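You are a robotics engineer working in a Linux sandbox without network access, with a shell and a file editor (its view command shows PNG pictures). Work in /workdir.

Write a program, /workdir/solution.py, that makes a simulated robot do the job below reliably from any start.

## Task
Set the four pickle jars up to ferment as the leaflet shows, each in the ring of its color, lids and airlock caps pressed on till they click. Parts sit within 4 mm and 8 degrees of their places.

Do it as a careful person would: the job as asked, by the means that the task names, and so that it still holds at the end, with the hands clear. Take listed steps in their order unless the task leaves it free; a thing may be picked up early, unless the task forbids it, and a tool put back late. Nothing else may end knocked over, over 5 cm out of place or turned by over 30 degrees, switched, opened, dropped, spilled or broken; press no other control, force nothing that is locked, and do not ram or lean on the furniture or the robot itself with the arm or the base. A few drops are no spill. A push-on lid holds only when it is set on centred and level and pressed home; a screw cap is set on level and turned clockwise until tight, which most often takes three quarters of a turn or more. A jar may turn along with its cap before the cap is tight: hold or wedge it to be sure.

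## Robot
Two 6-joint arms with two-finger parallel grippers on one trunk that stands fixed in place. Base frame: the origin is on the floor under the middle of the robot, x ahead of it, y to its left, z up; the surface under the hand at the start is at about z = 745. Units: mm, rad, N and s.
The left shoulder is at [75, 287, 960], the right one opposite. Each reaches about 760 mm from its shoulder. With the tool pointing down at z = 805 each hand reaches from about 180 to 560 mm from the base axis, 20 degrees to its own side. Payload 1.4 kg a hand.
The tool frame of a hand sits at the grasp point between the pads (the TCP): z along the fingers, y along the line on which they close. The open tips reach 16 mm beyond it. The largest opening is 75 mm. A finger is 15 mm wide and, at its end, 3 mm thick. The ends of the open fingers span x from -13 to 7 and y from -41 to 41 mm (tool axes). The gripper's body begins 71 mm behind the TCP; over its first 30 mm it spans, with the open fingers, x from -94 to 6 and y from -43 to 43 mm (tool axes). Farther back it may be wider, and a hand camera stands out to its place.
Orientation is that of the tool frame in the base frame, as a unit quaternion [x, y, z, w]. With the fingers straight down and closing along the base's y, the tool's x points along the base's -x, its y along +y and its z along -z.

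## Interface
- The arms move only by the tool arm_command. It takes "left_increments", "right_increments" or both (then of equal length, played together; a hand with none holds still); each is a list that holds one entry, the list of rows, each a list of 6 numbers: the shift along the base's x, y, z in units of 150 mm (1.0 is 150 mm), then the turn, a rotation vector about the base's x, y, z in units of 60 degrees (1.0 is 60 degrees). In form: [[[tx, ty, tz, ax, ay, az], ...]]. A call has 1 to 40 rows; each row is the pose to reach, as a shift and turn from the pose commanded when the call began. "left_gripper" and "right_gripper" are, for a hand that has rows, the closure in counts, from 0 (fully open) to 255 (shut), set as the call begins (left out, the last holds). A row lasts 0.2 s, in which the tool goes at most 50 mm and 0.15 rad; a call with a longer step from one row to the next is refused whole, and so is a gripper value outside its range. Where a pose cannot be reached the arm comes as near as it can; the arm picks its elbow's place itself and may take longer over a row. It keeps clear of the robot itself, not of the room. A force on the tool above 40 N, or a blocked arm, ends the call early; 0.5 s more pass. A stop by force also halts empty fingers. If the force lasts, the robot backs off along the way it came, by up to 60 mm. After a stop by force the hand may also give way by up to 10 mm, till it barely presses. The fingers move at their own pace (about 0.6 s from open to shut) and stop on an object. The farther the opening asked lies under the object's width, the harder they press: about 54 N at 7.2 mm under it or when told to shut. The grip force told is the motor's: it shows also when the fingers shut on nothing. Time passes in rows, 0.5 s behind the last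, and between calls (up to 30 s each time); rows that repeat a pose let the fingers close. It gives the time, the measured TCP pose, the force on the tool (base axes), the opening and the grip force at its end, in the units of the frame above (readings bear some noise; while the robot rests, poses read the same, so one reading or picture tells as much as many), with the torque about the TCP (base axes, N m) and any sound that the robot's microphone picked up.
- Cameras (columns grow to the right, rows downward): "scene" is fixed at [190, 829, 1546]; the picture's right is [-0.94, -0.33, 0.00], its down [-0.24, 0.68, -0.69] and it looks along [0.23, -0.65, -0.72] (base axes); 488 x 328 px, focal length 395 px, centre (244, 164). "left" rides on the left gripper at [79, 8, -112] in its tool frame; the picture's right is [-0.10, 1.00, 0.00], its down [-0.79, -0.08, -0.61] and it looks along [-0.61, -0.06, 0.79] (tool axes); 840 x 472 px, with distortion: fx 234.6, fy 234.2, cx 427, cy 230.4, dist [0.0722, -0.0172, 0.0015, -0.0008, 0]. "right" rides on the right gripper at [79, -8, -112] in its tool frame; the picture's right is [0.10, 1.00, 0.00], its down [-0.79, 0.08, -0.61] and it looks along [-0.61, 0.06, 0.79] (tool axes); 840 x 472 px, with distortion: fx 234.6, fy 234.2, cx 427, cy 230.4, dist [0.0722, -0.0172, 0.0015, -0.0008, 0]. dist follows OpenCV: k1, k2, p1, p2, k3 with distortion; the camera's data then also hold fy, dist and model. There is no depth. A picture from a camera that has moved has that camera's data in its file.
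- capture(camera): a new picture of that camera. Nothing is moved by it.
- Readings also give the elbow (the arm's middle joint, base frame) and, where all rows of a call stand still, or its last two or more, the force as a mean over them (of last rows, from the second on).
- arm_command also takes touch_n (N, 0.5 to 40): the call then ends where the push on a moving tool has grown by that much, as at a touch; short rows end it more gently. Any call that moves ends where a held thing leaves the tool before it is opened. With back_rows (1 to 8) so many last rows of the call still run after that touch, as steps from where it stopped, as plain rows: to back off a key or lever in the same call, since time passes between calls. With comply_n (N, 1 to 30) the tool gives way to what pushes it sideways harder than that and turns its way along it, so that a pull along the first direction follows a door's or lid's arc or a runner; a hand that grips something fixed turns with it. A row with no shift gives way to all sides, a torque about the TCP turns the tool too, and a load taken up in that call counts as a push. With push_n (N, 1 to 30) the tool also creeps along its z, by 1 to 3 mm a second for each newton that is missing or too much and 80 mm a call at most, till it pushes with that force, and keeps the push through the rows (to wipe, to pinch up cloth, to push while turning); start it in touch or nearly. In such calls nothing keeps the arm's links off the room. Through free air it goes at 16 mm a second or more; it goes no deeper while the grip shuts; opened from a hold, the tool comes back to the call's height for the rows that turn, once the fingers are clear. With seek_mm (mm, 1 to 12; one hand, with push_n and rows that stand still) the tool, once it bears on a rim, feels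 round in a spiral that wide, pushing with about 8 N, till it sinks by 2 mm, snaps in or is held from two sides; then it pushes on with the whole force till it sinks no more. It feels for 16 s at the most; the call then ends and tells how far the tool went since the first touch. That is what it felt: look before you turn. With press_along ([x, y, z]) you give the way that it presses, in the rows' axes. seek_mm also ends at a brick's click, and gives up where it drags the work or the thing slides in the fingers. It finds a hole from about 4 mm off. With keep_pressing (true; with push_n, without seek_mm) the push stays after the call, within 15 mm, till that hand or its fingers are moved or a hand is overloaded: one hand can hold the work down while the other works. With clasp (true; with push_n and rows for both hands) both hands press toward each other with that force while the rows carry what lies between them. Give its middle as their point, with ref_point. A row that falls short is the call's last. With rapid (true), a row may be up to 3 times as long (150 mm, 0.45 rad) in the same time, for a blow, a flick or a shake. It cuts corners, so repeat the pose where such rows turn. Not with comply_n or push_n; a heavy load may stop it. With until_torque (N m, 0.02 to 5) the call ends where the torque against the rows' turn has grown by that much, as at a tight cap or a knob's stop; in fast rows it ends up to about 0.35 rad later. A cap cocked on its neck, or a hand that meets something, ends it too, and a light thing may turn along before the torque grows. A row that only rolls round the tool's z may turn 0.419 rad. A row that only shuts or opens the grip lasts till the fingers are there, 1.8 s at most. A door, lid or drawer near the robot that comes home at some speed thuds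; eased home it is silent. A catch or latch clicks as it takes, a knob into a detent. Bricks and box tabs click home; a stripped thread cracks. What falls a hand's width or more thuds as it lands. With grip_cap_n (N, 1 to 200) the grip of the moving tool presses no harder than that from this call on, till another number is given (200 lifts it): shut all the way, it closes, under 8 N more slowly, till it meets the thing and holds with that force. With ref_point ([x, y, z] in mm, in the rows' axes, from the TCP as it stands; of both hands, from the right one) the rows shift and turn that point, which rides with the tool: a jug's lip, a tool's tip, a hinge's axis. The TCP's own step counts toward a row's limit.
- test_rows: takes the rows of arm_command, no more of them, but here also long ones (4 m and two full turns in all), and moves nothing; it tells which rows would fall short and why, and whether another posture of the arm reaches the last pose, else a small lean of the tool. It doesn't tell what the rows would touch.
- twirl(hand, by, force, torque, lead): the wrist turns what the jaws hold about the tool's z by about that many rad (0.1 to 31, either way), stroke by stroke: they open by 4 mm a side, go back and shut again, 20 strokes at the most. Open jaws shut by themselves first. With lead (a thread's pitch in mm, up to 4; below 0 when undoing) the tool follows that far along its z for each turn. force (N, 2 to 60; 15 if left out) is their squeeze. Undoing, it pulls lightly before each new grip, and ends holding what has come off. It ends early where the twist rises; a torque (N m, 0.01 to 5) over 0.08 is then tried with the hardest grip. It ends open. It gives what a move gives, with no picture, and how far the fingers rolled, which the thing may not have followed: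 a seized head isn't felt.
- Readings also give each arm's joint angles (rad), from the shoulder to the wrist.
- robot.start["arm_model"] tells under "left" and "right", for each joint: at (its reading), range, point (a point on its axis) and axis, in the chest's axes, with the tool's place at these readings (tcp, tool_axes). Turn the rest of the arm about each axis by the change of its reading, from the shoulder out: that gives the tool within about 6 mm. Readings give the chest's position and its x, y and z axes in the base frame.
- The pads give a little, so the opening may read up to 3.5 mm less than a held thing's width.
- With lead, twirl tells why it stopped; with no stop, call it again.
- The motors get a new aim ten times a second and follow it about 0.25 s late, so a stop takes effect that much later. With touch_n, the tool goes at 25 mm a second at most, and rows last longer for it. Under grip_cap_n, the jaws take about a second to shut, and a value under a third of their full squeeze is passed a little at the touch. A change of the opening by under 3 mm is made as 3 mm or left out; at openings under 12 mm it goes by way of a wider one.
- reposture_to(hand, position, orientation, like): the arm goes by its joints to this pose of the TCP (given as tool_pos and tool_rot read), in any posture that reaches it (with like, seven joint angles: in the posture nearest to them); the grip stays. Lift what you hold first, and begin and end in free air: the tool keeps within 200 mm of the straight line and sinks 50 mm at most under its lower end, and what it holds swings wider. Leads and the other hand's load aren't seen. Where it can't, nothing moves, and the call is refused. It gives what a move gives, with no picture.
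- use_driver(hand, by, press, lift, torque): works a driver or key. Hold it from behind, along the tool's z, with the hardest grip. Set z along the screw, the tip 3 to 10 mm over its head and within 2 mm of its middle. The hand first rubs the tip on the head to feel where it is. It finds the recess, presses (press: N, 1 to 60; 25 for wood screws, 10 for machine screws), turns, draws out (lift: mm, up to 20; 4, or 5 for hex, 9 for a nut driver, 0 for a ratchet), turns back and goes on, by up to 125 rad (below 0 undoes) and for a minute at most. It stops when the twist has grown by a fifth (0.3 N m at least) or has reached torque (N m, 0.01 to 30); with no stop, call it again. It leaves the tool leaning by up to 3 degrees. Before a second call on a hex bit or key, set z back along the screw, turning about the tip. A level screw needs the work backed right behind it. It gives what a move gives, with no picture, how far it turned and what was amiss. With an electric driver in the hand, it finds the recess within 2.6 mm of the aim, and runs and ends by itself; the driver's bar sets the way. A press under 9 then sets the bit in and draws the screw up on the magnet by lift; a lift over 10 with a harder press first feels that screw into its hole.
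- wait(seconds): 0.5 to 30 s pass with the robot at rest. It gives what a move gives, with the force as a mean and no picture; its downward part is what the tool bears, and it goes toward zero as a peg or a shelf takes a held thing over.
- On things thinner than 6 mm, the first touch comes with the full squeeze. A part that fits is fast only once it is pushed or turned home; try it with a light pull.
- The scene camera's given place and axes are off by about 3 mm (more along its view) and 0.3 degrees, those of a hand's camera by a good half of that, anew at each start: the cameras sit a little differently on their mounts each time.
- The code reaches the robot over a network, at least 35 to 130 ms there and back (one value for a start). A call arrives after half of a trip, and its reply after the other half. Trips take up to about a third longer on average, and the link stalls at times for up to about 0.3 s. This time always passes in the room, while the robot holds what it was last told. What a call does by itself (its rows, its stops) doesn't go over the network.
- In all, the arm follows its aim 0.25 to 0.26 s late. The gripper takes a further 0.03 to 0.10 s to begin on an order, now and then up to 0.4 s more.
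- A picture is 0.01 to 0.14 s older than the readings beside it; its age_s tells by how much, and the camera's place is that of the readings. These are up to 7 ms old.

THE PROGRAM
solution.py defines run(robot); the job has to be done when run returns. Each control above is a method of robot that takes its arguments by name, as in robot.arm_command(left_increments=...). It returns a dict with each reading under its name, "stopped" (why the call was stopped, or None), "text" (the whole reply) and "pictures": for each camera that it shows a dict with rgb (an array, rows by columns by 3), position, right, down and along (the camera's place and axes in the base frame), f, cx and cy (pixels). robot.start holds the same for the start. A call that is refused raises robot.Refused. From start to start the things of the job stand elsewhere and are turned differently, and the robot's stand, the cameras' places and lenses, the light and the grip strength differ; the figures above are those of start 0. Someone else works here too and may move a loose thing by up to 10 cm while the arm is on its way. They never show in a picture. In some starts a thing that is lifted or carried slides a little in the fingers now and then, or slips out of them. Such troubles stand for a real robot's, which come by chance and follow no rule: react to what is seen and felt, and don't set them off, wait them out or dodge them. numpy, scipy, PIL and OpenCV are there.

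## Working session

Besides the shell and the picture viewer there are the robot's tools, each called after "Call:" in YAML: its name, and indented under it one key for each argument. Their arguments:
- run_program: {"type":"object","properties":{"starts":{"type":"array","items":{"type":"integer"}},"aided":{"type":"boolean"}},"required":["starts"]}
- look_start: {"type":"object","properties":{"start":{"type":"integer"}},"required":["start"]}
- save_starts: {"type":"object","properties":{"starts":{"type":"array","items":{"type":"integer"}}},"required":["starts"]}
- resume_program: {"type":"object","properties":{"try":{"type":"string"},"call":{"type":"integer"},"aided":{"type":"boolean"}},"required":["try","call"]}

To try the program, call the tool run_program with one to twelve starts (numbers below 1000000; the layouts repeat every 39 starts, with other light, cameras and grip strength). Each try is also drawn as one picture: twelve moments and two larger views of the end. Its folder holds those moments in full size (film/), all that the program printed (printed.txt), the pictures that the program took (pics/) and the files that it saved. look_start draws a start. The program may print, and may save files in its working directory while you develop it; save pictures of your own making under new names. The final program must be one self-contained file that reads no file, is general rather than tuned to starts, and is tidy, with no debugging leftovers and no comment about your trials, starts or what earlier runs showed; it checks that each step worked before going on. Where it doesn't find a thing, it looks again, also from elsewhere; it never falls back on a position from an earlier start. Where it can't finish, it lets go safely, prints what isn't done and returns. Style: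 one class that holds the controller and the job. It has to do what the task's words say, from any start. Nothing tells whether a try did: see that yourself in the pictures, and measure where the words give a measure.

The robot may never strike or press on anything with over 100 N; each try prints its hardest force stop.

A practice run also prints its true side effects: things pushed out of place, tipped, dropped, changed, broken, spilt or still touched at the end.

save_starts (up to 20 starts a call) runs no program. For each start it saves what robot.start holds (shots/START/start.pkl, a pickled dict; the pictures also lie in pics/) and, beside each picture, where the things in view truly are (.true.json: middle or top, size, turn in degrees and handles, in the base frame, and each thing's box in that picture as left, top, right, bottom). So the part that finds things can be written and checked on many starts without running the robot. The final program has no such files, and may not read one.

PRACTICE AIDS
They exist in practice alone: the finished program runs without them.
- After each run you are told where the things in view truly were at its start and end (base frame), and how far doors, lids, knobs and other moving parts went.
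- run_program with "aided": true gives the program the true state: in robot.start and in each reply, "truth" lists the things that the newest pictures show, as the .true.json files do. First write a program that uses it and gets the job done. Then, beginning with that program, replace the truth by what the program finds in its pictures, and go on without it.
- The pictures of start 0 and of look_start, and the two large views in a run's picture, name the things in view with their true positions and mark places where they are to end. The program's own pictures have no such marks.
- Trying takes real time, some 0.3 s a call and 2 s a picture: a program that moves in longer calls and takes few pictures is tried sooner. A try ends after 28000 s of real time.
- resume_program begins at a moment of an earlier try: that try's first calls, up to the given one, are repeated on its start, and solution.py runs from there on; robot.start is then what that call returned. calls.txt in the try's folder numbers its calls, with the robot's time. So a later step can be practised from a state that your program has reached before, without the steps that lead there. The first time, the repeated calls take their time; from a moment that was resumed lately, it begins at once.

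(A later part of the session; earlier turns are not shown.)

```bash
cd /workdir; cat src/00_head* src/10_geo* src/20_calib*
```

```text
"""Sets up the fermenting kit: jars into their rings, then weights, lids, airlocks and caps.

Lengths are in mm and angles in rad. A pose is a pair (position, rotation matrix). Every part is a
body of revolution, placed by the middle of its underside (foot) and the direction of its axis.
"""
import functools
import itertools
from types import SimpleNamespace as Record

import cv2
import numpy as np
from scipy import linalg, ndimage, sparse
from scipy.spatial.transform import Rotation

# ---------------------------------------------------------------------------------- geometry

TABLE, BOARD = 745.0, 755.0
UP = np.array([0.0, 0.0, 1.0])
SIDE = {"left": 1, "right": -1}
OTHER = {"left": "right", "right": "left"}
Q_MIN = np.array([-2.583, -1.536, 0.45, -1.536, 0.035, -2.059])
Q_MAX = np.array([3.019, 2.059, 3.054, 1.536, 3.107, 2.059])
UPPER_ARM, FOREARM, WRIST_LINK = 264.0, np.array([245.0, 0.0, 60.0]), 74.0
WRIST_TO_TCP = np.array([44.0, 0.0, 166.3])


def norm(v):
    return np.linalg.norm(v, axis=-1)


def unit(v):
    return np.asarray(v, float) / np.maximum(norm(v), 1e-9)[..., None]


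def turn(axis, angle):
    """Rotation matrices about a coordinate axis (0, 1 or 2)."""
    i, j = (axis + 1) % 3, (axis + 2) % 3
    m = np.zeros(np.shape(angle) + (3, 3))
    m[..., axis, axis] = 1
    m[..., i, i] = m[..., j, j] = np.cos(angle)
    m[..., j, i] = np.sin(angle)
    m[..., i, j] = -m[..., j, i]
    return m


def rot(vector):
    return Rotation.from_rotvec(vector).as_matrix()


def rotvec(matrix):
    return Rotation.from_matrix(matrix).as_rotvec()


def apply(matrix, vector):
    return (matrix @ np.asarray(vector, float)[..., None])[..., 0]


def angle_between(a, b):
    return np.arctan2(norm(np.cross(a, b)), np.sum(a * b, axis=-1))


def align(a, b):
    """The smallest rotation that takes direction a to direction b."""
    return rot(unit(np.cross(a, b) + [1e-12, 0, 0]) * angle_between(a, b))


def tool_down(yaw, pitch, bank=0.0):
    """The tool pointing down, then leaned toward the heading yaw by pitch and sideways by bank."""
    return turn(2, yaw) @ turn(1, -np.asarray(pitch)) @ turn(0, bank) @ np.diag([-1.0, 1.0, -1.0])


def arm_base(hand):
    return np.array([60.0, 300.0 * SIDE[hand], 960.0])


def chain(hand, q):
    """Shoulder, elbow, wrist pitch joint, wrist centre, TCP and tool rotation for joint angles."""
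    side, q = SIDE[hand], np.asarray(q)
    r = turn(2, -side * q[..., 0])
    shoulder = arm_base(hand) + 20 * r[..., 0]
    r = r @ turn(1, q[..., 1])
    elbow = shoulder + UPPER_ARM * r[..., 2]
    r = r @ turn(1, q[..., 2] - np.pi / 2)
    knuckle = elbow + r @ FOREARM
    r = r @ turn(1, q[..., 3])
    wrist = knuckle + WRIST_LINK * r[..., 0]
    r = r @ turn(2, side * (q[..., 4] - np.pi / 2)) @ turn(0, -side * q[..., 5]) @ turn(1, np.pi / 2)
    return shoulder, elbow, knuckle, wrist, wrist + r @ WRIST_TO_TCP, r


def forward(hand, q):
    return chain(hand, q)[4:]


def inverse(hand, p, r):
    """Joint angles for tool poses, elbow up; NaN where a pose is out of reach."""
    side, length = SIDE[hand], norm(FOREARM)
    w = p - r @ WRIST_TO_TCP - arm_base(hand)
    heading = np.arctan2(w[..., 1], w[..., 0])
    local = turn(2, -heading) @ r @ turn(1, -np.pi / 2)
    yaw = np.arcsin(np.clip(local[..., 1, 0], -1, 1))
    pitch = np.pi / 2 - np.arctan2(local[..., 0, 0], -local[..., 2, 0])
    rest = turn(2, -yaw) @ turn(1, -pitch) @ local
    roll = np.arctan2(rest[..., 2, 1], rest[..., 1, 1])
    out = np.hypot(w[..., 0], w[..., 1]) - 20 - WRIST_LINK * np.cos(pitch)
    up = w[..., 2] + WRIST_LINK * np.sin(pitch)
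    cos = (out**2 + up**2 - UPPER_ARM**2 - length**2) / (2 * UPPER_ARM * length)
    bend = np.arccos(np.where(np.abs(cos) <= 1, cos, np.nan))
    shoulder = np.arctan2(out, up) - np.arctan2(length * np.sin(bend), UPPER_ARM + length * cos)
    elbow = bend + np.arctan2(FOREARM[2], FOREARM[0])
    return np.stack([-side * heading, shoulder, elbow, pitch - shoulder - elbow + np.pi / 2,
                     side * yaw + np.pi / 2, -side * roll], -1)


def joint_room(q):
    """The least distance of any joint from its limits; negative where there is no solution."""
    return np.nan_to_num(np.minimum(q - Q_MIN, Q_MAX - q).min(-1), nan=-1.0)


def jacobian(hand, q):
    """Tool shift (mm) and turn (rad) for each radian of each joint."""
    p, r = forward(hand, q + np.vstack([np.zeros(6), 1e-5 * np.eye(6)]))
    return np.hstack([p[1:] - p[0], rotvec(r[1:] @ r[0].T)]).T / 1e-5


def project(view, points):
    """Pixels and depths of points in a hand camera's picture."""
    local = (points - view.position) @ view.rotation
    depth = np.maximum(local[..., 2], 1e-3)
    x, y = local[..., 0] / depth, local[..., 1] / depth
    k1, k2, p1, p2 = view.dist[:4]
    r2 = np.minimum(x * x + y * y, 3.9)
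    radial = 1 + r2 * (k1 + k2 * r2)
    u = x * radial + 2 * p1 * x * y + p2 * (r2 + 2 * x * x)
    v = y * radial + p1 * (r2 + 2 * y * y) + 2 * p2 * x * y
    return np.stack([u, v], -1) * view.focal + view.centre, np.where(r2 < 3.9, local[..., 2], -1.0)


def unproject(view, pixels):
    """Normalised image coordinates of pixels."""
    matrix = np.array([[view.focal[0], 0, view.centre[0]], [0, view.focal[1], view.centre[1]], [0, 0, 1]])
    stop = (cv2.TERM_CRITERIA_COUNT, 30, 0)
    pixels = np.asarray(pixels, float).reshape(-1, 1, 2)
    return cv2.undistortPointsIter(pixels, matrix, view.dist, None, None, stop)[:, 0]


# ------------------------------------------------------------------------------- calibration
# An arm's error model holds, in this order: the joints' zero offsets, their sag under gravity,
# and the shift and turn of the camera on its mount and of the arm on its stand.

BACKLASH = np.array([0.0024, 0.0014, 0.0007, 0.001, 0.0022, 0.0015])
ERROR_MEAN = np.r_[0, 0.003, 0.006, 0.005, 0, 0, 0, 0.0008, 0, 0.005, 0.015, 0,
                   -0.7, 0.3, -1.5, 0, 0, 0, 0, 0, -4, 0, -0.02, 0]
ERROR_SPREAD = np.r_[0.018, 0.009, 0.011, 0.04, 0.03, 0.05, 1e-6, 0.0005, 0.0008, 0.003, 0.007, 1e-6,
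                     1.5, 1.3, 1.8, 0.003, 0.003, 0.001, 1.2, 0.7, 2.5, 0.004, 0.009, 0.001]
VIEW_SPREAD = np.array([0.35] * 3 + [0.0012] * 3)


def gravity_torque(hand, q):
    """Rough torque (N m) that the arm's own weight puts on each joint."""
    steps = np.asarray(q)[..., None, :] + np.vstack([np.zeros(6), 1e-4 * np.eye(6)])
    shoulder, elbow, knuckle, wrist, _, r = chain(hand, steps)
    energy = 0.00981 * (0.5 * shoulder + 1.2 * elbow + 0.7 * knuckle + 1.35 * wrist + 63 * r[..., 2])[..., 2]
    return (energy[..., :1] - energy[..., 1:]) / 1e-4


def joint_error(hand, error, q, lag):
    return error[:6] + error[6:12] * gravity_torque(hand, q) - BACKLASH * np.tanh(lag / 0.005)


def true_pose(hand, error, q, lag=0.0):
    """Where the tool truly is when the motors read q and trail their command by lag."""
    p, r = forward(hand, q + joint_error(hand, error, q, lag))
    stand = rot(error[21:24])
    return arm_base(hand) + error[18:21] + apply(stand, p - arm_base(hand)), stand @ r


def motor_angles(hand, error, p, r):
    """The motor readings at which the tool truly has these poses."""
    stand = rot(error[21:24]).T
    q = inverse(hand, arm_base(hand) + apply(stand, p - arm_base(hand) - error[18:21]), stand @ r)
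    return q - joint_error(hand, error, q - error[:6], 0.0)


def camera_pose(view, error):
    """A picture's true camera pose, from the pose that the readings gave for it."""
    p0, r0 = forward(view.hand, view.q)
    p, r = true_pose(view.hand, error, view.q, view.lag)
    return (p + r @ (r0.T @ (view.told[0] - p0) + error[12:15]),
            r @ rot(error[15:18]) @ r0.T @ view.told[1])


def feature_tracks(views):
    """Texture points seen in three or more views: view index, point index, image coordinates."""
    sift = cv2.SIFT_create(1500, contrastThreshold=0.015, enable_precise_upscale=True)
    places, looks = [], []
    for view in views:
        keys, look = sift.detectAndCompute(cv2.cvtColor(view.rgb, cv2.COLOR_RGB2GRAY), view.free)
        places.append(unproject(view, [key.pt for key in keys]))
        looks.append(np.sqrt(look / look.sum(1, keepdims=True)))
    first = np.cumsum([0] + [len(p) for p in places])
    links = []
    for i, j in itertools.combinations(range(len(views)), 2):
        alike = looks[i] @ looks[j].T
        a, b = np.arange(len(alike)), alike.argmax(1)
        mutual, best = alike.argmax(0)[b] == a, alike[a, b]
        alike[a, b] = 0
        a = np.flatnonzero(mutual & (1 - best < 0.64 * (1 - alike.max(1))))
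        if len(a) >= 20:
            inlier = cv2.findEssentialMat(places[i][a], places[j][b[a]], np.eye(3), cv2.USAC_MAGSAC,
                                          0.999, 1 / views[i].focal[0])[1]
            if inlier is not None and inlier.sum() >= 20:
                a = a[inlier[:, 0] > 0]
                links.append(np.c_[first[i] + a, first[j] + b[a]])
    links = np.vstack(links)
    graph = sparse.coo_matrix((np.ones(len(links)), links.T), (first[-1], first[-1]))
    track = sparse.csgraph.connected_components(graph, directed=False)[1]
    owner = np.repeat(np.arange(len(views)), np.diff(first))
    size = np.bincount(track)
    distinct = np.bincount(np.unique(np.c_[track, owner], axis=0)[:, 0])
    keep = ((size >= 3) & (size == distinct))[track]
    return owner[keep], np.unique(track[keep], return_inverse=True)[1], np.vstack(places)[keep]


def sum_by(index, values, count):
    total = np.zeros((count,) + values.shape[1:])
    np.add.at(total, index, values)
    return total


def error_slope(view, error):
    """How a picture's camera shifts and turns with each figure of its arm's error model."""
    p, r = camera_pose(view, error)
    nudged = [camera_pose(view, error + step) for step in 1e-6 * np.eye(len(error))]
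    slope = np.array([np.r_[p1 - p, rotvec(r1 @ r.T)] for p1, r1 in nudged]).T / 1e-6
    return np.hstack([slope, 0 * slope] if view.hand == "left" else [0 * slope, slope])


def calibrate(views):
    """Bundle adjustment of both arms' error models over pictures of the still room.

    Corrects the views. Returns the models, a root of their covariance, the texture points and
    the median miss in pixels.
    """
    seen_by, point, seen_at = feature_tracks(views)
    count, n, size = point.max() + 1, len(views), len(ERROR_MEAN)
    mean = np.r_[ERROR_MEAN, ERROR_MEAN, np.zeros(6 * n)]
    spread = np.r_[ERROR_SPREAD, ERROR_SPREAD, np.tile(VIEW_SPREAD, n)]
    state = mean.copy()
    errors = {"left": state[:size], "right": state[size:2 * size]}
    gain = views[0].focal[0] / (1 + np.sum(seen_at**2, 1))**0.25

    def cameras():
        positions, rotations, slope = [], [], np.zeros((6 * n, len(state)))
        slope[:, 2 * size:] = np.eye(6 * n)
        for k, view in enumerate(views):
            error, slack = errors[view.hand], state[2 * size + 6 * k:][:6]
            p, r = camera_pose(view, error)
            slope[6 * k:6 * k + 6, :2 * size] = error_slope(view, error)
            positions.append(p + slack[:3])
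            rotations.append(rot(slack[3:]) @ r)
        return np.array(positions)[seen_by], np.array(rotations)[seen_by], slope

    for step, scale in enumerate([30, 20, 12, 8, 5, 3, 3, 2, 2, 1.5, 1.5, 1.5, 1.5, 1.5]):
        origin, axes, slope = cameras()
        if step in (0, 3, 6):
            ray = unit(apply(axes, np.c_[seen_at, np.ones(len(point))]))
            across = np.eye(3) - ray[:, :, None] * ray[:, None, :]
            points = apply(np.linalg.pinv(sum_by(point, across, count)), sum_by(point, apply(across, origin), count))
        arm = points[point] - origin
        local = apply(axes.transpose(0, 2, 1), arm)
        depth = np.maximum(local[:, 2:], 20)
        miss = (local[:, :2] / depth - seen_at) * gain[:, None]
        weight = (local[:, 2] > 20) / (1 + (norm(miss) / scale)**2) / 0.5
        by_local = np.concatenate([np.broadcast_to(np.eye(2), (len(point), 2, 2)),
                                   -(local[:, :2] / depth)[..., None]], 2)
        by_point = (by_local * (gain * weight / depth[:, 0])[:, None, None]) @ axes.transpose(0, 2, 1)
        by_camera = np.concatenate([-by_point, np.cross(by_point, arm[:, None])], 2)
        residual = miss * weight[:, None]
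        point_h = sum_by(point, by_point.transpose(0, 2, 1) @ by_point, count)
        point_g = sum_by(point, apply(by_point.transpose(0, 2, 1), residual), count)
        point_h += np.eye(3) / (30 + 0.3 * norm(points - [400, 0, 900]))[:, None, None]**2
        mixed = np.zeros((n, 6, count, 3))
        mixed[seen_by, :, point] = by_camera.transpose(0, 2, 1) @ by_point
        point_inverse = np.linalg.inv(point_h)
        reduce = np.einsum("aipj,pjk->aipk", mixed, point_inverse).reshape(6 * n, -1)
        mixed = mixed.reshape(6 * n, -1)
        h = sparse.block_diag(list(sum_by(seen_by, by_camera.transpose(0, 2, 1) @ by_camera, n))).toarray()
        g = sum_by(seen_by, apply(by_camera.transpose(0, 2, 1), residual), n).ravel()
        h, g, slope = h - reduce @ mixed.T, g - reduce @ point_g.ravel(), slope * spread
        covariance = np.linalg.inv(slope.T @ h @ slope + np.eye(len(state)))
        change = -covariance @ (slope.T @ g + (state - mean) / spread)
        state += change * spread
        points -= apply(point_inverse, point_g + (mixed.T @ slope @ change).reshape(-1, 3))
    sound = np.bincount(point, norm(miss) < 1, count) >= 3
    for view, slack in zip(views, state[2 * size:].reshape(-1, 6)):
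        p, r = camera_pose(view, errors[view.hand])
        view.position, view.rotation = p + slack[:3], rot(slack[3:]) @ r
    doubt = spread[:2 * size, None] * np.linalg.cholesky(covariance[:2 * size, :2 * size])
    return Record(errors=errors, doubt=doubt, points=points[sound], miss=np.median(norm(miss)))
```

```bash
cd /workdir; cat src/30_shapes* src/40_fit* src/50_find*
```

```text
# ------------------------------------------------------------------------------------ shapes
# A block is an upright prism with rounded corners and perhaps a bore: its middle x and y, half
# sides, corner radius, bore radius, low and high. Blocks take up room. Convex solids, given by
# 14 planes (outward normal and offset), hide what lies behind them. Circles (x, y, radius,
# height) and walls (blocks) show as edges in a picture. All are in the thing's own frame.


def drum(radius, low, high, bore=-1e4, at=(0, 0)):
    return (*at, 0, 0, radius, bore, low, high)


def box(x, y, z):
    return (np.mean(x), np.mean(y), np.ptp(x) / 2, np.ptp(y) / 2, 0, -1e4, min(z), max(z))


def drum_solids(drums):
    around = np.arange(12) * np.pi / 6
    normals = np.c_[np.cos(around), np.sin(around)]
    planes = np.zeros((len(drums), 14, 4))
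    planes[:, :12, :2] = normals
    planes[:, :12, 3] = -drums[:, :2] @ normals.T - 0.966 * drums[:, 4:5]
    planes[:, 12:, 2] = [-1, 1]
    planes[:, 12:, 3] = drums[:, 6:] * [1, -1]
    return planes


def shape(blocks, opaque=(), circles=(), walls=()):
    """The figures of a kind of thing; extent and span are its reach from its foot and its middle."""
    blocks = np.array(blocks, float)
    reach, height = norm(np.abs(blocks[:, :2]) + blocks[:, 2:4]) + blocks[:, 4], blocks[:, 7].max()
    return Record(blocks=blocks, solids=drum_solids(np.reshape(opaque, (-1, 8))), walls=np.reshape(walls, (-1, 8)),
                  circles=[(0, 0, *circle)[-4:] for circle in circles], height=height, radius=blocks[:, 4].max(),
                  extent=np.hypot(reach.max(), np.abs(blocks[:, 6:]).max()), span=np.hypot(reach.max(), height / 2))


RING_PLACES = {"cucumber": (-50, 50), "carrot": (50, 50), "cabbage": (-50, -50), "lemon": (50, -50)}
RINGS = [drum(38.8, 15, 35, 32, at) for at in RING_PLACES.values()]
SHAPES = {
    "caddy": shape(RINGS + [box((-100, 100), (-100, 100), (0, 15))], RINGS,
                   [(*at, 38.8, height) for at in RING_PLACES.values() for height in (15.2, 35)], RINGS),
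    "jar": shape([drum(30, 0, 66), drum(30, 66, 85, 27), drum(26, 85, 98, 24)], [drum(27.4, 0, 65.5)],
                 [(30, 2), (27.5, 65.5), (25.5, 98)], [drum(29.5, 3, 78), drum(25.7, 88, 97)]),
    "weight": shape([drum(22, 0, 8), drum(7.5, 8, 26)], [drum(21.7, 0.4, 7.7), drum(7.3, 8, 23.3)],
                    [(21.7, 0.4), (21.8, 7.7), (7.6, 23.3)], [drum(21.8, 0, 8), drum(7.3, 9, 23)]),
    "lid": shape([drum(30, 0, 13), drum(12.7, 13, 26)], [drum(29.6, 0, 13), drum(12.4, 13, 26)],
                 [(29.6, 0), (30, 13), (12.4, 13.3), (12.6, 26)], [drum(30, 0, 13), drum(12.6, 13, 26)]),
    "airlock": shape([drum(4.5, 0, 14), drum(10, 14, 20), drum(15, 20, 60)], [],
                     [(14.7, 60), (8.9, 49.3)], [drum(14.8, 21, 59), drum(4.7, 0, 11), drum(9, 26, 48)]),
    "cap": shape([drum(18, 0, 12)], [drum(17.5, 0.6, 11.4)], [(17.7, 0.6), (17.5, 11.4)], [drum(17.6, 0, 11.7)]),
}


def thing_at(kind, p, r=np.eye(3), **more):
    """A thing of a kind, with its foot at p and its axis along the z of rotation r."""
    return Record(kind=kind, shape=SHAPES[kind], p=np.array(p, float), r=r, **more)


def obstacle(blocks, p=np.zeros(3), r=np.eye(3)):
    return Record(kind="obstacle", shape=shape(blocks), p=p, r=r)


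def distance(points, thing, limit=70.0):
    """The signed distance of points from a thing, up to the limit."""
    blocks, result = thing.shape.blocks, np.full(len(points), limit)
    reach = blocks[:, 2:4] + blocks[:, 4:5]
    low = np.r_[(blocks[:, :2] - reach).min(0), blocks[:, 6].min()] - limit
    high = np.r_[(blocks[:, :2] + reach).max(0), blocks[:, 7].max()] + limit
    x, y, z = thing.r.T @ points.T - (thing.r.T @ thing.p)[:, None]
    near = np.flatnonzero((z < high[2]) & (x > low[0]) & (x < high[0]) & (y > low[1]) & (y < high[1]) & (z > low[2]))
    x, y, z = x[near], y[near], z[near]
    for at_x, at_y, half_x, half_y, radius, bore, bottom, top in blocks:
        out = corner(np.abs(x - at_x) - half_x, np.abs(y - at_y) - half_y)
        gap = corner(np.maximum(out - radius, bore - out), np.maximum(bottom - z, z - top))
        result[near] = np.minimum(result[near], gap)
    return result


def corner(a, b):
    """The signed distance from the corner of two square faces, given the distances from each."""
    return np.sqrt(np.maximum(a, 0)**2 + np.maximum(b, 0)**2) + np.minimum(np.maximum(a, b), 0)


def rim_points(kind):
    """Points round the edges and walls of a part, in its own frame."""
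    a = np.arange(10) * np.pi / 5
    return np.vstack([np.c_[radius * np.cos(a), radius * np.sin(a), np.full(10, height)]
                      for *_, radius, _, low, high in SHAPES[kind].blocks
                      for height in np.linspace(low, high, 2 + int((high - low) / 25))])


def placed(solids, p, r):
    normals = solids[..., :3] @ r.T
    return np.concatenate([normals, solids[..., 3:] - normals @ p[:, None]], -1)


def blocked(origin, points, solids):
    """Which points are hidden from the origin by any of the solids."""
    start = solids[..., :3] @ origin + solids[..., 3]
    rise = np.tensordot(points - origin, solids[..., :3], (1, 2))
    cross = -start / np.where(np.abs(rise) < 1e-9, 1e-9, rise)
    enter = np.where(rise <= -1e-9, cross, 0).max(-1)
    leave = np.where(rise > -1e-9, cross, 1).min(-1)
    return (enter < np.minimum(leave, 1)).any(-1)


# The hand is made of lofts: stacks of rectangles (z, x from, x to, y from, y to) in the tool frame.

FINGER = np.array([(16, -4, 4, 0, 2.5), (0, -13, 5, 0, 5.5), (-20, -31, 6, 0, 12), (-38, -56, 6, 0, 18),
                   (-52, -90, 6, 0, 24), (-71, -90, 6, 0, 27)])
CAMERA = np.array([79.0, 0.0, -112.0])


def hand_lofts(hand, opening):
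    """The camera, its stalk, the gripper's neck and body, and the two fingers."""
    y, finger = 8 * SIDE[hand], FINGER + [0, 0, 0, opening / 2, opening / 2]
    return [np.array(loft, float) for loft in (
        [(-109, 74, 97, y - 10, y + 10), (-132, 74, 97, y - 10, y + 10)],
        [(-120, -16, 74, y - 6, y + 6), (-132, -16, 74, y - 6, y + 6)],
        [(-90, -98, -16, -30, 30), (-190, -74, -16, -30, 30)],
        [(-59, -94, 6, -43, 43), (-90, -94, 6, -46, 46)],
        finger, finger[:, [0, 1, 2, 4, 3]] * [1, 1, 1, -1, -1])]


def loft_solids(lofts, grow):
    near, far = np.vstack([loft[:-1] for loft in lofts]), np.vstack([loft[1:] for loft in lofts])
    slope, sign = (far - near)[:, 1:] / (far - near)[:, :1], np.array([-1, 1, -1, 1])
    planes = np.zeros((len(near), 6, 4))
    planes[:, range(6), [0, 0, 1, 1, 2, 2]] = [*sign, 1, -1]
    planes[:, :4, 2] = -sign * slope
    planes[:, :, 3] = np.c_[-sign * (near[:, 1:] - slope * near[:, :1]), -near[:, 0], far[:, 0]] - grow
    return planes[:, np.arange(14) % 6]


@functools.cache
def hand_points(hand, opening):
    """Points on the hand's skin, closest together at the fingertips."""
    points = []
    for loft in hand_lofts(hand, opening):
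        levels = [z for z in (16, 11, 6, 0, -6, -13, -20, -29, -38, -120, -155) if loft[-1, 0] < z < loft[0, 0]]
        for z in {*levels, *loft[:, 0]}:
            x0, x1, y0, y1 = (np.interp(-z, -loft[:, 0], column) for column in loft.T[1:])
            step = min(9 + (16 - z) / 4, 26)
            xs, ys = (np.linspace(a, b, 1 + int(np.ceil((b - a) / step))) for a, b in ((x0, x1), (y0, y1)))
            points += [(x, y, z) for x in xs for y in ys if x in (x0, x1) or y in (y0, y1)]
    return np.array(points)


def links(hand, q):
    """The arm's links as rods: their ends and radii."""
    shoulder, elbow, knuckle, wrist, _, r = chain(hand, q)
    across = unit(np.cross(elbow - shoulder, knuckle - elbow))
    motor = wrist + 80 * unit(np.cross(wrist - knuckle, across))
    return [(shoulder, elbow, 45), (elbow, knuckle, 42), (knuckle, wrist, 40), (wrist, motor, 36)]


def arm_points(arm, q, opening, load):
    """Points of the arm, hand and load (tool frame) at each set of angles, and each one's radius."""
    p, r = true_pose(arm.hand, arm.error, q)
    skin = np.vstack([hand_points(arm.hand, round(opening)), load])
    points, radii = [p[:, None] + skin @ r.transpose(0, 2, 1)], [np.clip(-skin[:, 2] / 25 - 0.5, 0, 4)]
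    for (start, end, radius), count in zip(links(arm.hand, q), (4, 7, 2, 2)):
        points.append(start[:, None] + (end - start)[:, None] * np.linspace(1, 0, count, endpoint=False)[:, None])
        radii.append(np.full(count, radius))
    return np.concatenate(points, 1), np.concatenate(radii)


def arm_obstacles(arm, q, opening):
    blocks = [box((min(a[1], b[1]), max(a[2], b[2])), (min(a[3], b[3]), max(a[4], b[4])), (a[0], b[0]))
              for loft in hand_lofts(arm.hand, opening) for a, b in zip(loft, loft[1:])]
    return [obstacle(blocks, *true_pose(arm.hand, arm.error, q))] + [
        obstacle([drum(radius, -radius, norm(end - start) + radius)], start, align(UP, end - start))
        for start, end, radius in links(arm.hand, q)]


# --------------------------------------------------------------------------- contour fitting
# A thing is a record with its kind, its foot p and its rotation r, whose z is its axis. A twist
# is a shift and a turn about the thing's middle.

VIEW_SLACK = np.array([0.6] * 3 + [0.003] * 3)


def middle(thing):
    return thing.p + thing.r[:, 2] * thing.shape.height / 2


def twisted(thing, twist):
    centre, r = middle(thing), rot(twist[3:])
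    return Record(**{**vars(thing), "p": centre + twist[:3] + r @ (thing.p - centre), "r": r @ thing.r})


def move_to(thing, pose):
    thing.p, thing.r = pose.p, pose.r


def outline(thing, eye):
    """Points on a thing's edges as seen from the eye, each with the step to its neighbour."""
    figure, eye = thing.shape, thing.r.T @ (eye - thing.p)
    points, steps = [], []
    for x, y, radius, height in figure.circles:
        count = int(12 + 1.2 * radius)
        a = np.arange(count) * 2 * np.pi / count
        points.append(np.c_[x + radius * np.cos(a), y + radius * np.sin(a), np.full(count, height)])
        steps.append(np.c_[-np.sin(a), np.cos(a), 0 * a] * 2 * np.pi * radius / count)
    for x, y, _, _, radius, _, low, high in figure.walls:
        count = max(2, int((high - low) / 3))
        half = np.arccos(min(1, radius / np.hypot(eye[0] - x, eye[1] - y)))
        for a in np.arctan2(eye[1] - y, eye[0] - x) + np.array([-half, half]):
            heights = low + (high - low) * (np.arange(count) + 0.5) / count
            points.append(np.c_[np.tile([x + radius * np.cos(a), y + radius * np.sin(a)], (count, 1)), heights])
            steps.append(np.tile(UP * (high - low) / count, (count, 1)))
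    points, steps = np.vstack(points), np.vstack(steps)
    shown = ~blocked(eye, points, figure.solids + [0, 0, 0, 0.2])
    return points[shown] @ thing.r.T + thing.p, steps[shown] @ thing.r.T


def edge_marks(thing, view, reach, solids):
    """The picture's edges within reach (mm) across the thing's outline, or None if out of view.

    For each outline point: how its place across the edge (px) changes with a twist, the offsets
    and strengths of the edges near it, and its weight.
    """
    points, steps = outline(thing, view.position)
    pixels, depth = project(view, points)
    limit = np.array(view.rgb.shape[1::-1])
    keep = (depth > 40) & ((pixels > 3) & (pixels < limit - 4)).all(1)
    if keep.sum() >= 8:
        keep[keep] = ~blocked(view.position, points[keep], solids)
    if keep.sum() < 8:
        return None
    points, steps, pixels = points[keep], steps[keep], pixels[keep]
    slope = (project(view, points[:, None] + 0.1 * np.eye(3))[0] - pixels[:, None]) / 0.1
    along = apply(slope.transpose(0, 2, 1), steps)
    tangent = unit(along)
    normal = tangent[:, ::-1] * [1, -1]
    shift = apply(slope, normal)
    width = np.ceil(min(3 + reach * np.median(norm(shift)), 40))
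    offsets = np.arange(-width - 1, width + 1.1, 0.5)
    profile = 0
    for side in (-1.3, 0, 1.3):
        grid = ((pixels + side * tangent)[:, None] + offsets[:, None] * normal[:, None]).astype(np.float32)
        profile = profile + cv2.remap(view.smooth, grid, None, cv2.INTER_LINEAR, borderMode=cv2.BORDER_REPLICATE) / 3
    step = norm(profile[:, 3:] - profile[:, :-3]) / 1.5
    left, mid, right = step[:, :-2], step[:, 1:-1], step[:, 2:]
    peak = np.where((mid > left) & (mid >= right), mid, 0)
    where = offsets[2:-3] + 0.25 + 0.25 * (left - right) / np.minimum(left - 2 * mid + right, -1e-6)
    order = np.argsort(-peak, 1)[:, :int(2 + width / 2)]
    peak, where = np.take_along_axis(peak, order, 1), np.take_along_axis(where, order, 1)
    level = view.edge_level + 0.15 * peak[:, :1]
    return Record(slope=np.hstack([shift, np.cross(points - middle(thing), shift)]), where=where * (peak > 0),
                  strength=peak**2 / (peak**2 + level**2), weight=np.minimum(norm(along) / 3, 1),
                  width=width, pixels=pixels, normal=normal, view=view)


def edge_support(marks, offsets, blur):
    """How well offsets (px, one row for each outline point) are backed by edges: 0 to 1."""
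    near = np.exp(-0.5 * ((offsets[..., None] - marks.where[:, None]) / blur)**2)
    return (near * marks.strength[:, None]).max(-1)


def search_twist(marks, spread, random):
    """The twist that puts most of the outline on edges, by a narrowing random search."""
    grid = np.arange(-42, 42.1, 0.5)
    slope = np.vstack([m.slope for m in marks]) @ spread
    weight = np.concatenate([m.weight for m in marks])
    rows = (np.arange(len(slope)) * len(grid))[:, None]
    size = spread.shape[1]
    best, cloud = np.zeros((1, size)), random.normal(size=(1200, size))
    for blur, keep, shrink in ((1.8, 30, 0.35), (1.3, 12, 0.15), (0.9, 6, 0.06), (0.9, 1, 0)):
        table = np.vstack([edge_support(m, grid[None], blur) for m in marks]).astype(np.float32)
        cloud = np.vstack([best, cloud])
        cell = np.clip(slope @ cloud.T * 2 + 84.5, 0, len(grid) - 1).astype(np.int32)
        score = weight @ table.ravel()[rows + cell] / weight.sum() - 0.004 * np.sum(cloud**2, 1)
        best = cloud[np.argsort(-score)[:keep]]
        cloud = np.repeat(best, 480 // keep, 0) + shrink * random.normal(size=(480 // keep * keep, size))
    return spread @ best[0]


def camera_design(marks, thing):
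    """How the outline's offsets change with a shift and a turn of the camera."""
    shift, spin = marks.slope[:, :3], marks.slope[:, 3:]
    return -np.hstack([shift, spin + np.cross(middle(thing) - marks.view.position, shift)])


def cover(thing, view, others):
    """The solids of the hands, and of those other things that may hide this one in a view."""
    sight, solids = middle(thing) - view.position, [view.hands]
    for other in others:
        offset = middle(other) - view.position
        aside = offset - sight * np.clip(offset @ sight / (sight @ sight), 0, 1)
        if other is not thing and norm(aside) < other.shape.span + thing.shape.span:
            solids.append(placed(other.shape.solids, other.p, other.r))
    return np.concatenate(solids)


def all_marks(thing, views, reach, others):
    """The edges near a thing's outline in each view that shows it past the hands and other things."""
    marks = [edge_marks(thing, view, reach, cover(thing, view, others)) for view in views]
    return [m for m in marks if m is not None]


def support(marks):
    """The share of an outline that lies on edges, and how much outline there is."""
    total = sum(m.weight.sum() for m in marks)
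    return sum(m.weight @ edge_support(m, np.zeros((1, 1)), 0.9)[:, 0] for m in marks) / (total + 1), total


def spread_of(thing, shift, lift, tilt):
    """Twists for a unit normal: shifts sideways and up (mm), and tilts or a caddy's turn (rad)."""
    turns = thing.r[:, 2:] if thing.kind == "caddy" else thing.r[:, :2]
    return linalg.block_diag(np.diag([shift, shift, lift]), tilt * turns)


def search(thing, views, spread, others):
    """The thing moved, within about twice the spread, to where its outline fits best."""
    reach = 2.5 * (np.abs(spread[:3]).max() + np.abs(spread[3:]).max() * thing.shape.height / 2)
    marks = all_marks(thing, views, reach, others)
    return twisted(thing, search_twist(marks, spread, np.random.default_rng(0))) if marks else thing


def adjust(things, spreads, views, others, priors=None, calibration=None):
    """Robust least squares on the poses of things and the slack of the views, in place.

    Each thing is drawn to its prior pose within its spread. With a calibration, the arms' error
    models are corrected as well. Returns each thing's support.
    """
    shared = len(calibration.doubt) if calibration else 0
    slacks = [np.c_[error_slope(view, calibration.errors[view.hand]) @ calibration.doubt, np.diag(VIEW_SPREAD)]
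              if calibration else np.diag(VIEW_SLACK) for view in views]
    own = [np.r_[:shared, shared + 6 * k:shared + 6 * k + 6] for k in range(len(views))]
    first = np.cumsum([shared + 6 * len(views)] + [spread.shape[1] for spread in spreads])
    prior, groups = np.zeros(first[-1]), []
    for thing, spread, at, old in zip(things, spreads, first, priors or things):
        back = np.r_[middle(old) - middle(thing), rotvec(align(thing.r[:, 2], old.r[:, 2]))]
        prior[at:at + spread.shape[1]] = np.linalg.lstsq(spread, back)[0]
        for marks in all_marks(thing, views, 2, others + things):
            k = next(k for k, view in enumerate(views) if view is marks.view)
            groups.append((marks, np.r_[own[k], at:at + spread.shape[1]],
                           np.hstack([camera_design(marks, thing) @ slacks[k], marks.slope @ spread])))
    state = np.zeros(len(prior))
    for blur in (1.5, 1.2, 1.0, 0.8, 0.7, 0.7):
        h, g = np.eye(len(state)), prior.copy()
        for marks, index, design in groups:
            near = np.exp(-0.5 * (((design @ state[index])[:, None] - marks.where) / blur)**2) * marks.strength
            total = near.sum(1)
            weight = marks.weight * total / (total + 0.25) / (0.6 + blur)**2
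            h[np.ix_(index, index)] += design.T @ (design * weight[:, None])
            g[index] += design.T @ (weight * (near * marks.where).sum(1) / (total + 1e-9))
        state = np.linalg.solve(h, g)
    for view, slack, index in zip(views, slacks, own):
        change = slack @ state[index]
        view.position, view.rotation = view.position + change[:3], rot(change[3:]) @ view.rotation
    for thing, spread, at in zip(things, spreads, first):
        move_to(thing, twisted(thing, spread @ state[at:at + spread.shape[1]]))
    if calibration:
        for error, change in zip(calibration.errors.values(), np.split(calibration.doubt @ state[:shared], 2)):
            error += change
    return [support(all_marks(thing, views, 1, others + things)) for thing in things]


# ------------------------------------------------------------------------------ finding things


def clear_of_hands(view):
    """A mask of the picture in which neither hand shows."""
    height, width = view.rgb.shape[:2]
    pixels = np.mgrid[2:height:4, 2:width:4][::-1].reshape(2, -1).T
    rays = np.c_[unproject(view, pixels), np.ones(len(pixels))] @ view.rotation.T
    hidden = np.concatenate([blocked(view.position, view.position + 900 * part, view.hands)
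                             for part in np.array_split(rays, 8)])
    mask = cv2.erode(np.uint8(~hidden).reshape(height // 4, -1), np.ones((3, 3)))
    return cv2.resize(mask, (width, height), interpolation=cv2.INTER_NEAREST)
```

```bash
cd /workdir; cat src/60_plan* src/70_control* src/99_run*
```

```text
# ---------------------------------------------------------------------------------- planning
# A grip is the tool's pose in the frame of the part that it holds, with the width held. A hold is
# a height on the part's axis, how far along the fingers the axis passes, the width and a cost.

HOLDS = {
    "jar": [(62, -2, 60, 0), (72, -2, 60, 0.3), (50, 4, 60, 0.6)],
    "weight": [(19, 10, 16, 0), (22, 11, 16, 0.2)],
    "lid": [(20.5, 10, 25, 0), (22, 11, 25, 0.3)],
    "airlock": [(40, 5, 30, 0), (40, 10, 30, 0.2)],
    "cap": [(7, 11, 36, 0), (8.5, 11, 36, 0.3)],
}
SPINS = turn(2, np.radians(np.arange(0, 360, 10)))
NO_LOAD = np.zeros((0, 3))
REST = np.array([0.0, -0.05, 1.45, 1.1, np.pi / 2, 0.0])


def grips(kind):
    result = []
    for (height, depth, width, cost), lean in itertools.product(HOLDS[kind], np.radians(np.r_[5:70:8, 75, 90])):
        r = tool_down(0, lean)
        result.append(Record(p=UP * height - r[:, 2] * depth, r=r, width=width, cost=cost + 1.5 * abs(lean - 0.25)))
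    return result


def load_of(part, grip):
    """A held part's rim points in the tool frame."""
    return (rim_points(part.kind) - grip.p) @ grip.r


def way_in(r):
    """The direction from which a hand comes down on a part: up, but in the plane of its fingers."""
    return unit(UP - r[..., 1] * r[..., 2, 1:2])


def clearance(arm, q, opening, obstacles, load=NO_LOAD, limit=25.0):
    """How far an arm at each set of motor angles stays from the obstacles, up to the limit."""
    points, radii = arm_points(arm, q, opening, load)
    gap = np.full(len(q), limit)
    for chosen in (radii < 10, radii >= 10):
        flat, reach = points[:, chosen].reshape(-1, 3), limit + radii[chosen].max()
        low, high = flat.min(0) - reach, flat.max(0) + reach
        for thing in obstacles:
            if norm(np.clip(thing.p, low, high) - thing.p) < thing.shape.extent:
                gap = np.minimum(gap, (distance(flat, thing, reach).reshape(len(q), -1) - radii[chosen]).min(1))
    return gap


def posture_cost(q):
    return 6 * np.maximum(0.3 - joint_room(q), 0) + 0.25 * (q[..., 4] - np.pi / 2)**2 + 0.25 * q[..., 5]**2


def stance(arm, part, grip, opening, grounds, obstacles):
    """The best way round to have this grip on a part: the tool's pose and a cost, or None."""
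    p, r = part.p + part.r @ SPINS @ grip.p, part.r @ SPINS @ grip.r
    q = motor_angles(arm.hand, arm.error, p + np.array([0, 15, 45])[:, None, None] * way_in(r), np.stack([r] * 3))
    chosen = np.flatnonzero(joint_room(q).min(0) > 0.07)
    if len(chosen):
        chosen = chosen[clearance(arm, q[0, chosen], opening, grounds, limit=2.0) > 0.8]
    if not len(chosen):
        return None
    gap = clearance(arm, q[:, chosen].reshape(-1, 6), opening, obstacles, limit=14.0).reshape(3, -1).min(0)
    cost = np.where(gap > 1, posture_cost(q[0, chosen]) + 5 * (1 - gap / 14)**3, np.inf)
    best = np.argmin(cost)
    return Record(p=p[chosen[best]], r=r[chosen[best]], cost=cost[best], gap=gap[best]) if gap[best] > 1 else None


def resample(hand, path, step):
    """Points along a path of motor angles, about a step (mm) apart, and the way covered at each."""
    share = np.linspace(0, 1, 12, endpoint=False)[:, None]
    q = np.vstack([a + share * (b - a) for a, b in zip(path, path[1:])] + [path[-1]])
    way = np.r_[0, np.cumsum(strides(hand, q) + 1e-6)]
    even = np.linspace(0, way[-1], 2 + int(way[-1] / step))
    return np.array([np.interp(even, way, column) for column in q.T]).T, even


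def strides(hand, q):
    """The length of each step of the tool, a turn counting as much as it does toward a row's limit."""
    p, r = forward(hand, q)
    return np.maximum(norm(np.diff(p, axis=0)), 333 * norm(rotvec(r[1:] @ r[:-1].transpose(0, 2, 1))))


def route(arm, start, goal, opening, obstacles, load):
    """The shortest of some paths of motor angles that stays clear of the obstacles, or None."""
    def raised(q, by):
        return np.clip(q + by * np.array([0, -1, 0, 1, 0, 0]), Q_MIN + 0.05, Q_MAX - 0.05)

    rises, random = (0, 0.07, 0.15, 0.25, 0.4, 0.6), np.random.default_rng(0)
    paths = [[start, raised(start, a), raised(goal, b), goal] for a in rises for b in rises]
    paths += [[start, raised(start, a), REST + random.normal(0, 0.3, 6) * [1.5, 1, 1, 1, 1, 1], raised(goal, b), goal]
              for a, b in random.choice(rises, (60, 2))]
    tracks = [(path, *resample(arm.hand, path, 14)) for path in paths if joint_room(np.array(path[2])) > 0]
    ends = clearance(arm, np.array([start, goal]), opening, obstacles, load) - 1
    best, least = None, -12.0
    for path, q, way in sorted(tracks, key=lambda track: track[2][-1]):
        needed = np.minimum(np.minimum(ends[0] + 0.3 * way, ends[1] + 0.3 * (way[-1] - way)), 24)
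        spare = (clearance(arm, q, opening, obstacles, load) - needed).min()
        if spare >= 0:
            return path
        if spare > least:
            best, least = path, spare
    return best


def viewpoints(arm, target, ranges):
    """Motor angles at which the hand's camera sees the target clear of its fingers, and its places."""
    grid = np.array(list(itertools.product(np.radians(np.arange(-130, 131, 13)), np.radians([12, 30, 48, 66]),
                                           np.radians([-35, 0, 35]), ranges)))
    heading, pitch, aside, away = grid.T
    r = tool_down(heading, pitch)
    sight = r @ turn(1, -0.3) @ turn(0, aside)[..., 2:]
    eye = target - away[:, None] * sight[..., 0]
    q = motor_angles(arm.hand, arm.error, eye - r @ CAMERA, r)
    keep = joint_room(q) > 0.1
    return q[keep], eye[keep]


# ------------------------------------------------------------------------ controller and job

FRICTION = np.array([0.009, 0.011, 0.015, 0.016, 0.015, 0.013])
FRICTION_BY_LOAD = np.array([0, 0.002, 0, 0, 0, 0])
STIFFNESS = np.array([80.0, 80.0, 80.0, 10.0, 10.0, 10.0])
RUN_UP = np.array([0.01, 0.012, 0.012, 0.02, 0.025, 0.025])
WEIGHTS = {"jar": 2.0, "weight": 0.4, "lid": 0.15, "airlock": 0.1, "cap": 0.05}
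WIDEST = 75.0
STAND = obstacle([box((-80, 165), (-450, 450), (830, 892))])
TABLE_TOP = obstacle([box((150, 1100), (-900, 900), (TABLE - 100, TABLE))])


class Setback(Exception):
    """A step did not work out."""


class Fermenter:
    """Drives the two arms, keeps track of the kit and puts it together."""

    def __init__(self, robot):
        self.robot = robot
        self.reading = robot.start
        self.sounds = []
        self.arms = [Record(hand=hand, error=ERROR_MEAN, trim=np.zeros(6), part=None, grip=None) for hand in SIDE]
        for arm in self.arms:
            arm.aim = self.angles(arm)
        self.things, self.grounds, self.fixtures = [], [TABLE_TOP], []

    # ---- readings

    def other(self, arm):
        return self.arms[arm is self.arms[0]]

    def angles(self, arm):
        """The motor readings, made finer with the tool's reading."""
        q = np.delete(self.reading[arm.hand + "_joint angles"], 2)
        miss = self.reading[arm.hand + "_tool_pos"] - forward(arm.hand, q)[0]
        slope = jacobian(arm.hand, q)[:3]
        return q + slope.T @ np.linalg.solve(slope @ slope.T + 2500 * np.eye(3), miss)

    def opening(self, arm):
        return self.reading[arm.hand + "_grip_width"]

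    def tool(self, arm):
        q = self.angles(arm)
        return true_pose(arm.hand, arm.error, q, arm.aim - q)

    def obstacles(self, arm):
        """All that an arm has to keep off, except for the table and the boards."""
        other = self.other(arm)
        return ([thing for thing in self.things if thing is not arm.part] + self.fixtures
                + arm_obstacles(other, self.angles(other), self.opening(other)))

    def capture(self, arm):
        picture = self.robot.capture(camera=arm.hand)["pictures"][arm.hand]
        axes = np.array([picture["right"], picture["down"], picture["along"]]).T
        q = self.angles(arm)
        view = Record(hand=arm.hand, q=q, lag=arm.aim - q, rgb=picture["rgb"], dist=np.array(picture["dist"]),
                      told=(np.array(picture["position"]), Rotation.from_matrix(axes).as_matrix()),
                      focal=np.array([picture["f"], picture["fy"]]), centre=np.array([picture["cx"], picture["cy"]]),
                      smooth=cv2.GaussianBlur(picture["rgb"].astype(np.float32), (0, 0), 0.6), edge_level=5.0)
        view.position, view.rotation = camera_pose(view, arm.error)
        view.hands = np.concatenate([
            placed(loft_solids(hand_lofts(each.hand, self.opening(each))[2 * (each is arm):], 1.5), *self.tool(each))
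            for each in self.arms])
        return view

    # ---- moving

    def send(self, arm, aims, opening=None, **options):
        """Runs an arm's command through these motor angles."""
        rows = [arm.aim]
        for aim in aims:
            count = 1
            while strides(arm.hand, np.linspace(rows[-1], aim, count + 1)).max() > 48:
                count += 1
            rows += list(np.linspace(rows[-1], aim, count + 1)[1:])
        if opening is not None:
            options[arm.hand + "_gripper"] = round(255 * (1 - np.clip(opening / WIDEST, 0, 1)))
        for first in range(1, len(rows), 40):
            p, r = forward(arm.hand, np.array(rows[first - 1:first + 40]))
            options[arm.hand + "_increments"] = [
                np.hstack([(p[1:] - p[0]) / 150, rotvec(r[1:] @ r[0].T) / (np.pi / 3)]).tolist()]
            self.reading = self.robot.arm_command(**options)
            arm.aim = rows[first:first + 40][-1]
            if self.reading["stopped"]:
                raise Setback(self.reading["stopped"])

    def friction(self, arm, q):
        return FRICTION + FRICTION_BY_LOAD * np.abs(gravity_torque(arm.hand, q))

    def give(self, arm, q, force):
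        """How far the command has to lead the joints for the tool to exert this force."""
        return jacobian(arm.hand, q)[:3].T @ force / 1000 / STIFFNESS

    def bearing(self, arm, q):
        return self.give(arm, q, UP * WEIGHTS[arm.part.kind]) if arm.part else 0.0

    def drive(self, arm, path, stride=40, opening=None):
        """Follows a path of motor angles, easing in and out, with the command ahead of the friction."""
        q, way = resample(arm.hand, path, 2)
        time = np.linspace(0, 1, 4 + int(1.25 * way[-1] / stride))
        q = q[np.rint((0.5 * time + 0.5 * time**2 * (3 - 2 * time)) * (len(q) - 1)).astype(int)]
        lead = self.friction(arm, q[1:]) * np.tanh(np.diff(q, axis=0) / 0.002)
        self.send(arm, q[1:] + lead + self.bearing(arm, q[-1]), opening)

    def travel(self, arm, goal, opening=None):
        """Goes through free air to these motor angles."""
        load = load_of(arm.part, arm.grip) if arm.part else NO_LOAD
        obstacles = self.obstacles(arm) + self.grounds
        path = route(arm, self.angles(arm), goal, max(opening or 0, self.opening(arm)), obstacles, load)
        if path is None:
            raise Setback("no free way")
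        self.drive(arm, path, 30 if arm.part else 42, opening)

    def glide(self, arm, pose, top, stop):
        """Comes down toward a tool pose from top to stop (mm) along its way in.

        Every joint takes the same run-up each time, so that its friction repeats and the arm's
        trim can make up for it.
        """
        def line(heights):
            p = pose.p + np.array(heights)[:, None] * way_in(pose.r)
            return motor_angles(arm.hand, arm.error, p, np.stack([pose.r] * len(p)))

        change = np.subtract(*line([0, top]))
        sense = np.where(np.abs(change) > 0.008, np.sign(change), [1, -1, 1, 1, 1, 1])
        left = np.linspace(1, 0, 5 + int((top - stop) / 7))**1.4
        q = line(stop + (top - stop) * left)
        if not np.isfinite(q).all():
            raise Setback("out of reach")
        run_up = sense * np.maximum(RUN_UP - np.abs(change), 0) * np.clip(3 * left - 2, 0, 1)[:, None]
        friction, steady = self.friction(arm, q[-1]), self.bearing(arm, q[-1])
        here = self.angles(arm)
        rise = resample(arm.hand, [here, q[0] - run_up[0]], 14)[0]
        rise = rise[1:] + friction * np.tanh((rise[-1] - here) / 0.004) + steady
        self.send(arm, [*rise, rise[-1], *(q - run_up + sense * friction + steady + arm.trim)])
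        return q[-1] - motor_angles(arm.hand, arm.error, *self.tool(arm))

    def rise(self, arm, height, way=UP):
        """Goes straight up, or as far up as the arm reaches."""
        p, r = self.tool(arm)
        q = motor_angles(arm.hand, arm.error, p + np.linspace(0, height, 9)[:, None] * way, np.stack([r] * 9))
        self.drive(arm, [self.angles(arm), *q[1:][joint_room(q[1:]) > 0]], 14)

    def set_fingers(self, arm, opening, **options):
        self.send(arm, [arm.aim], opening, **options)


def run(robot):
    Fermenter(robot).run()
```

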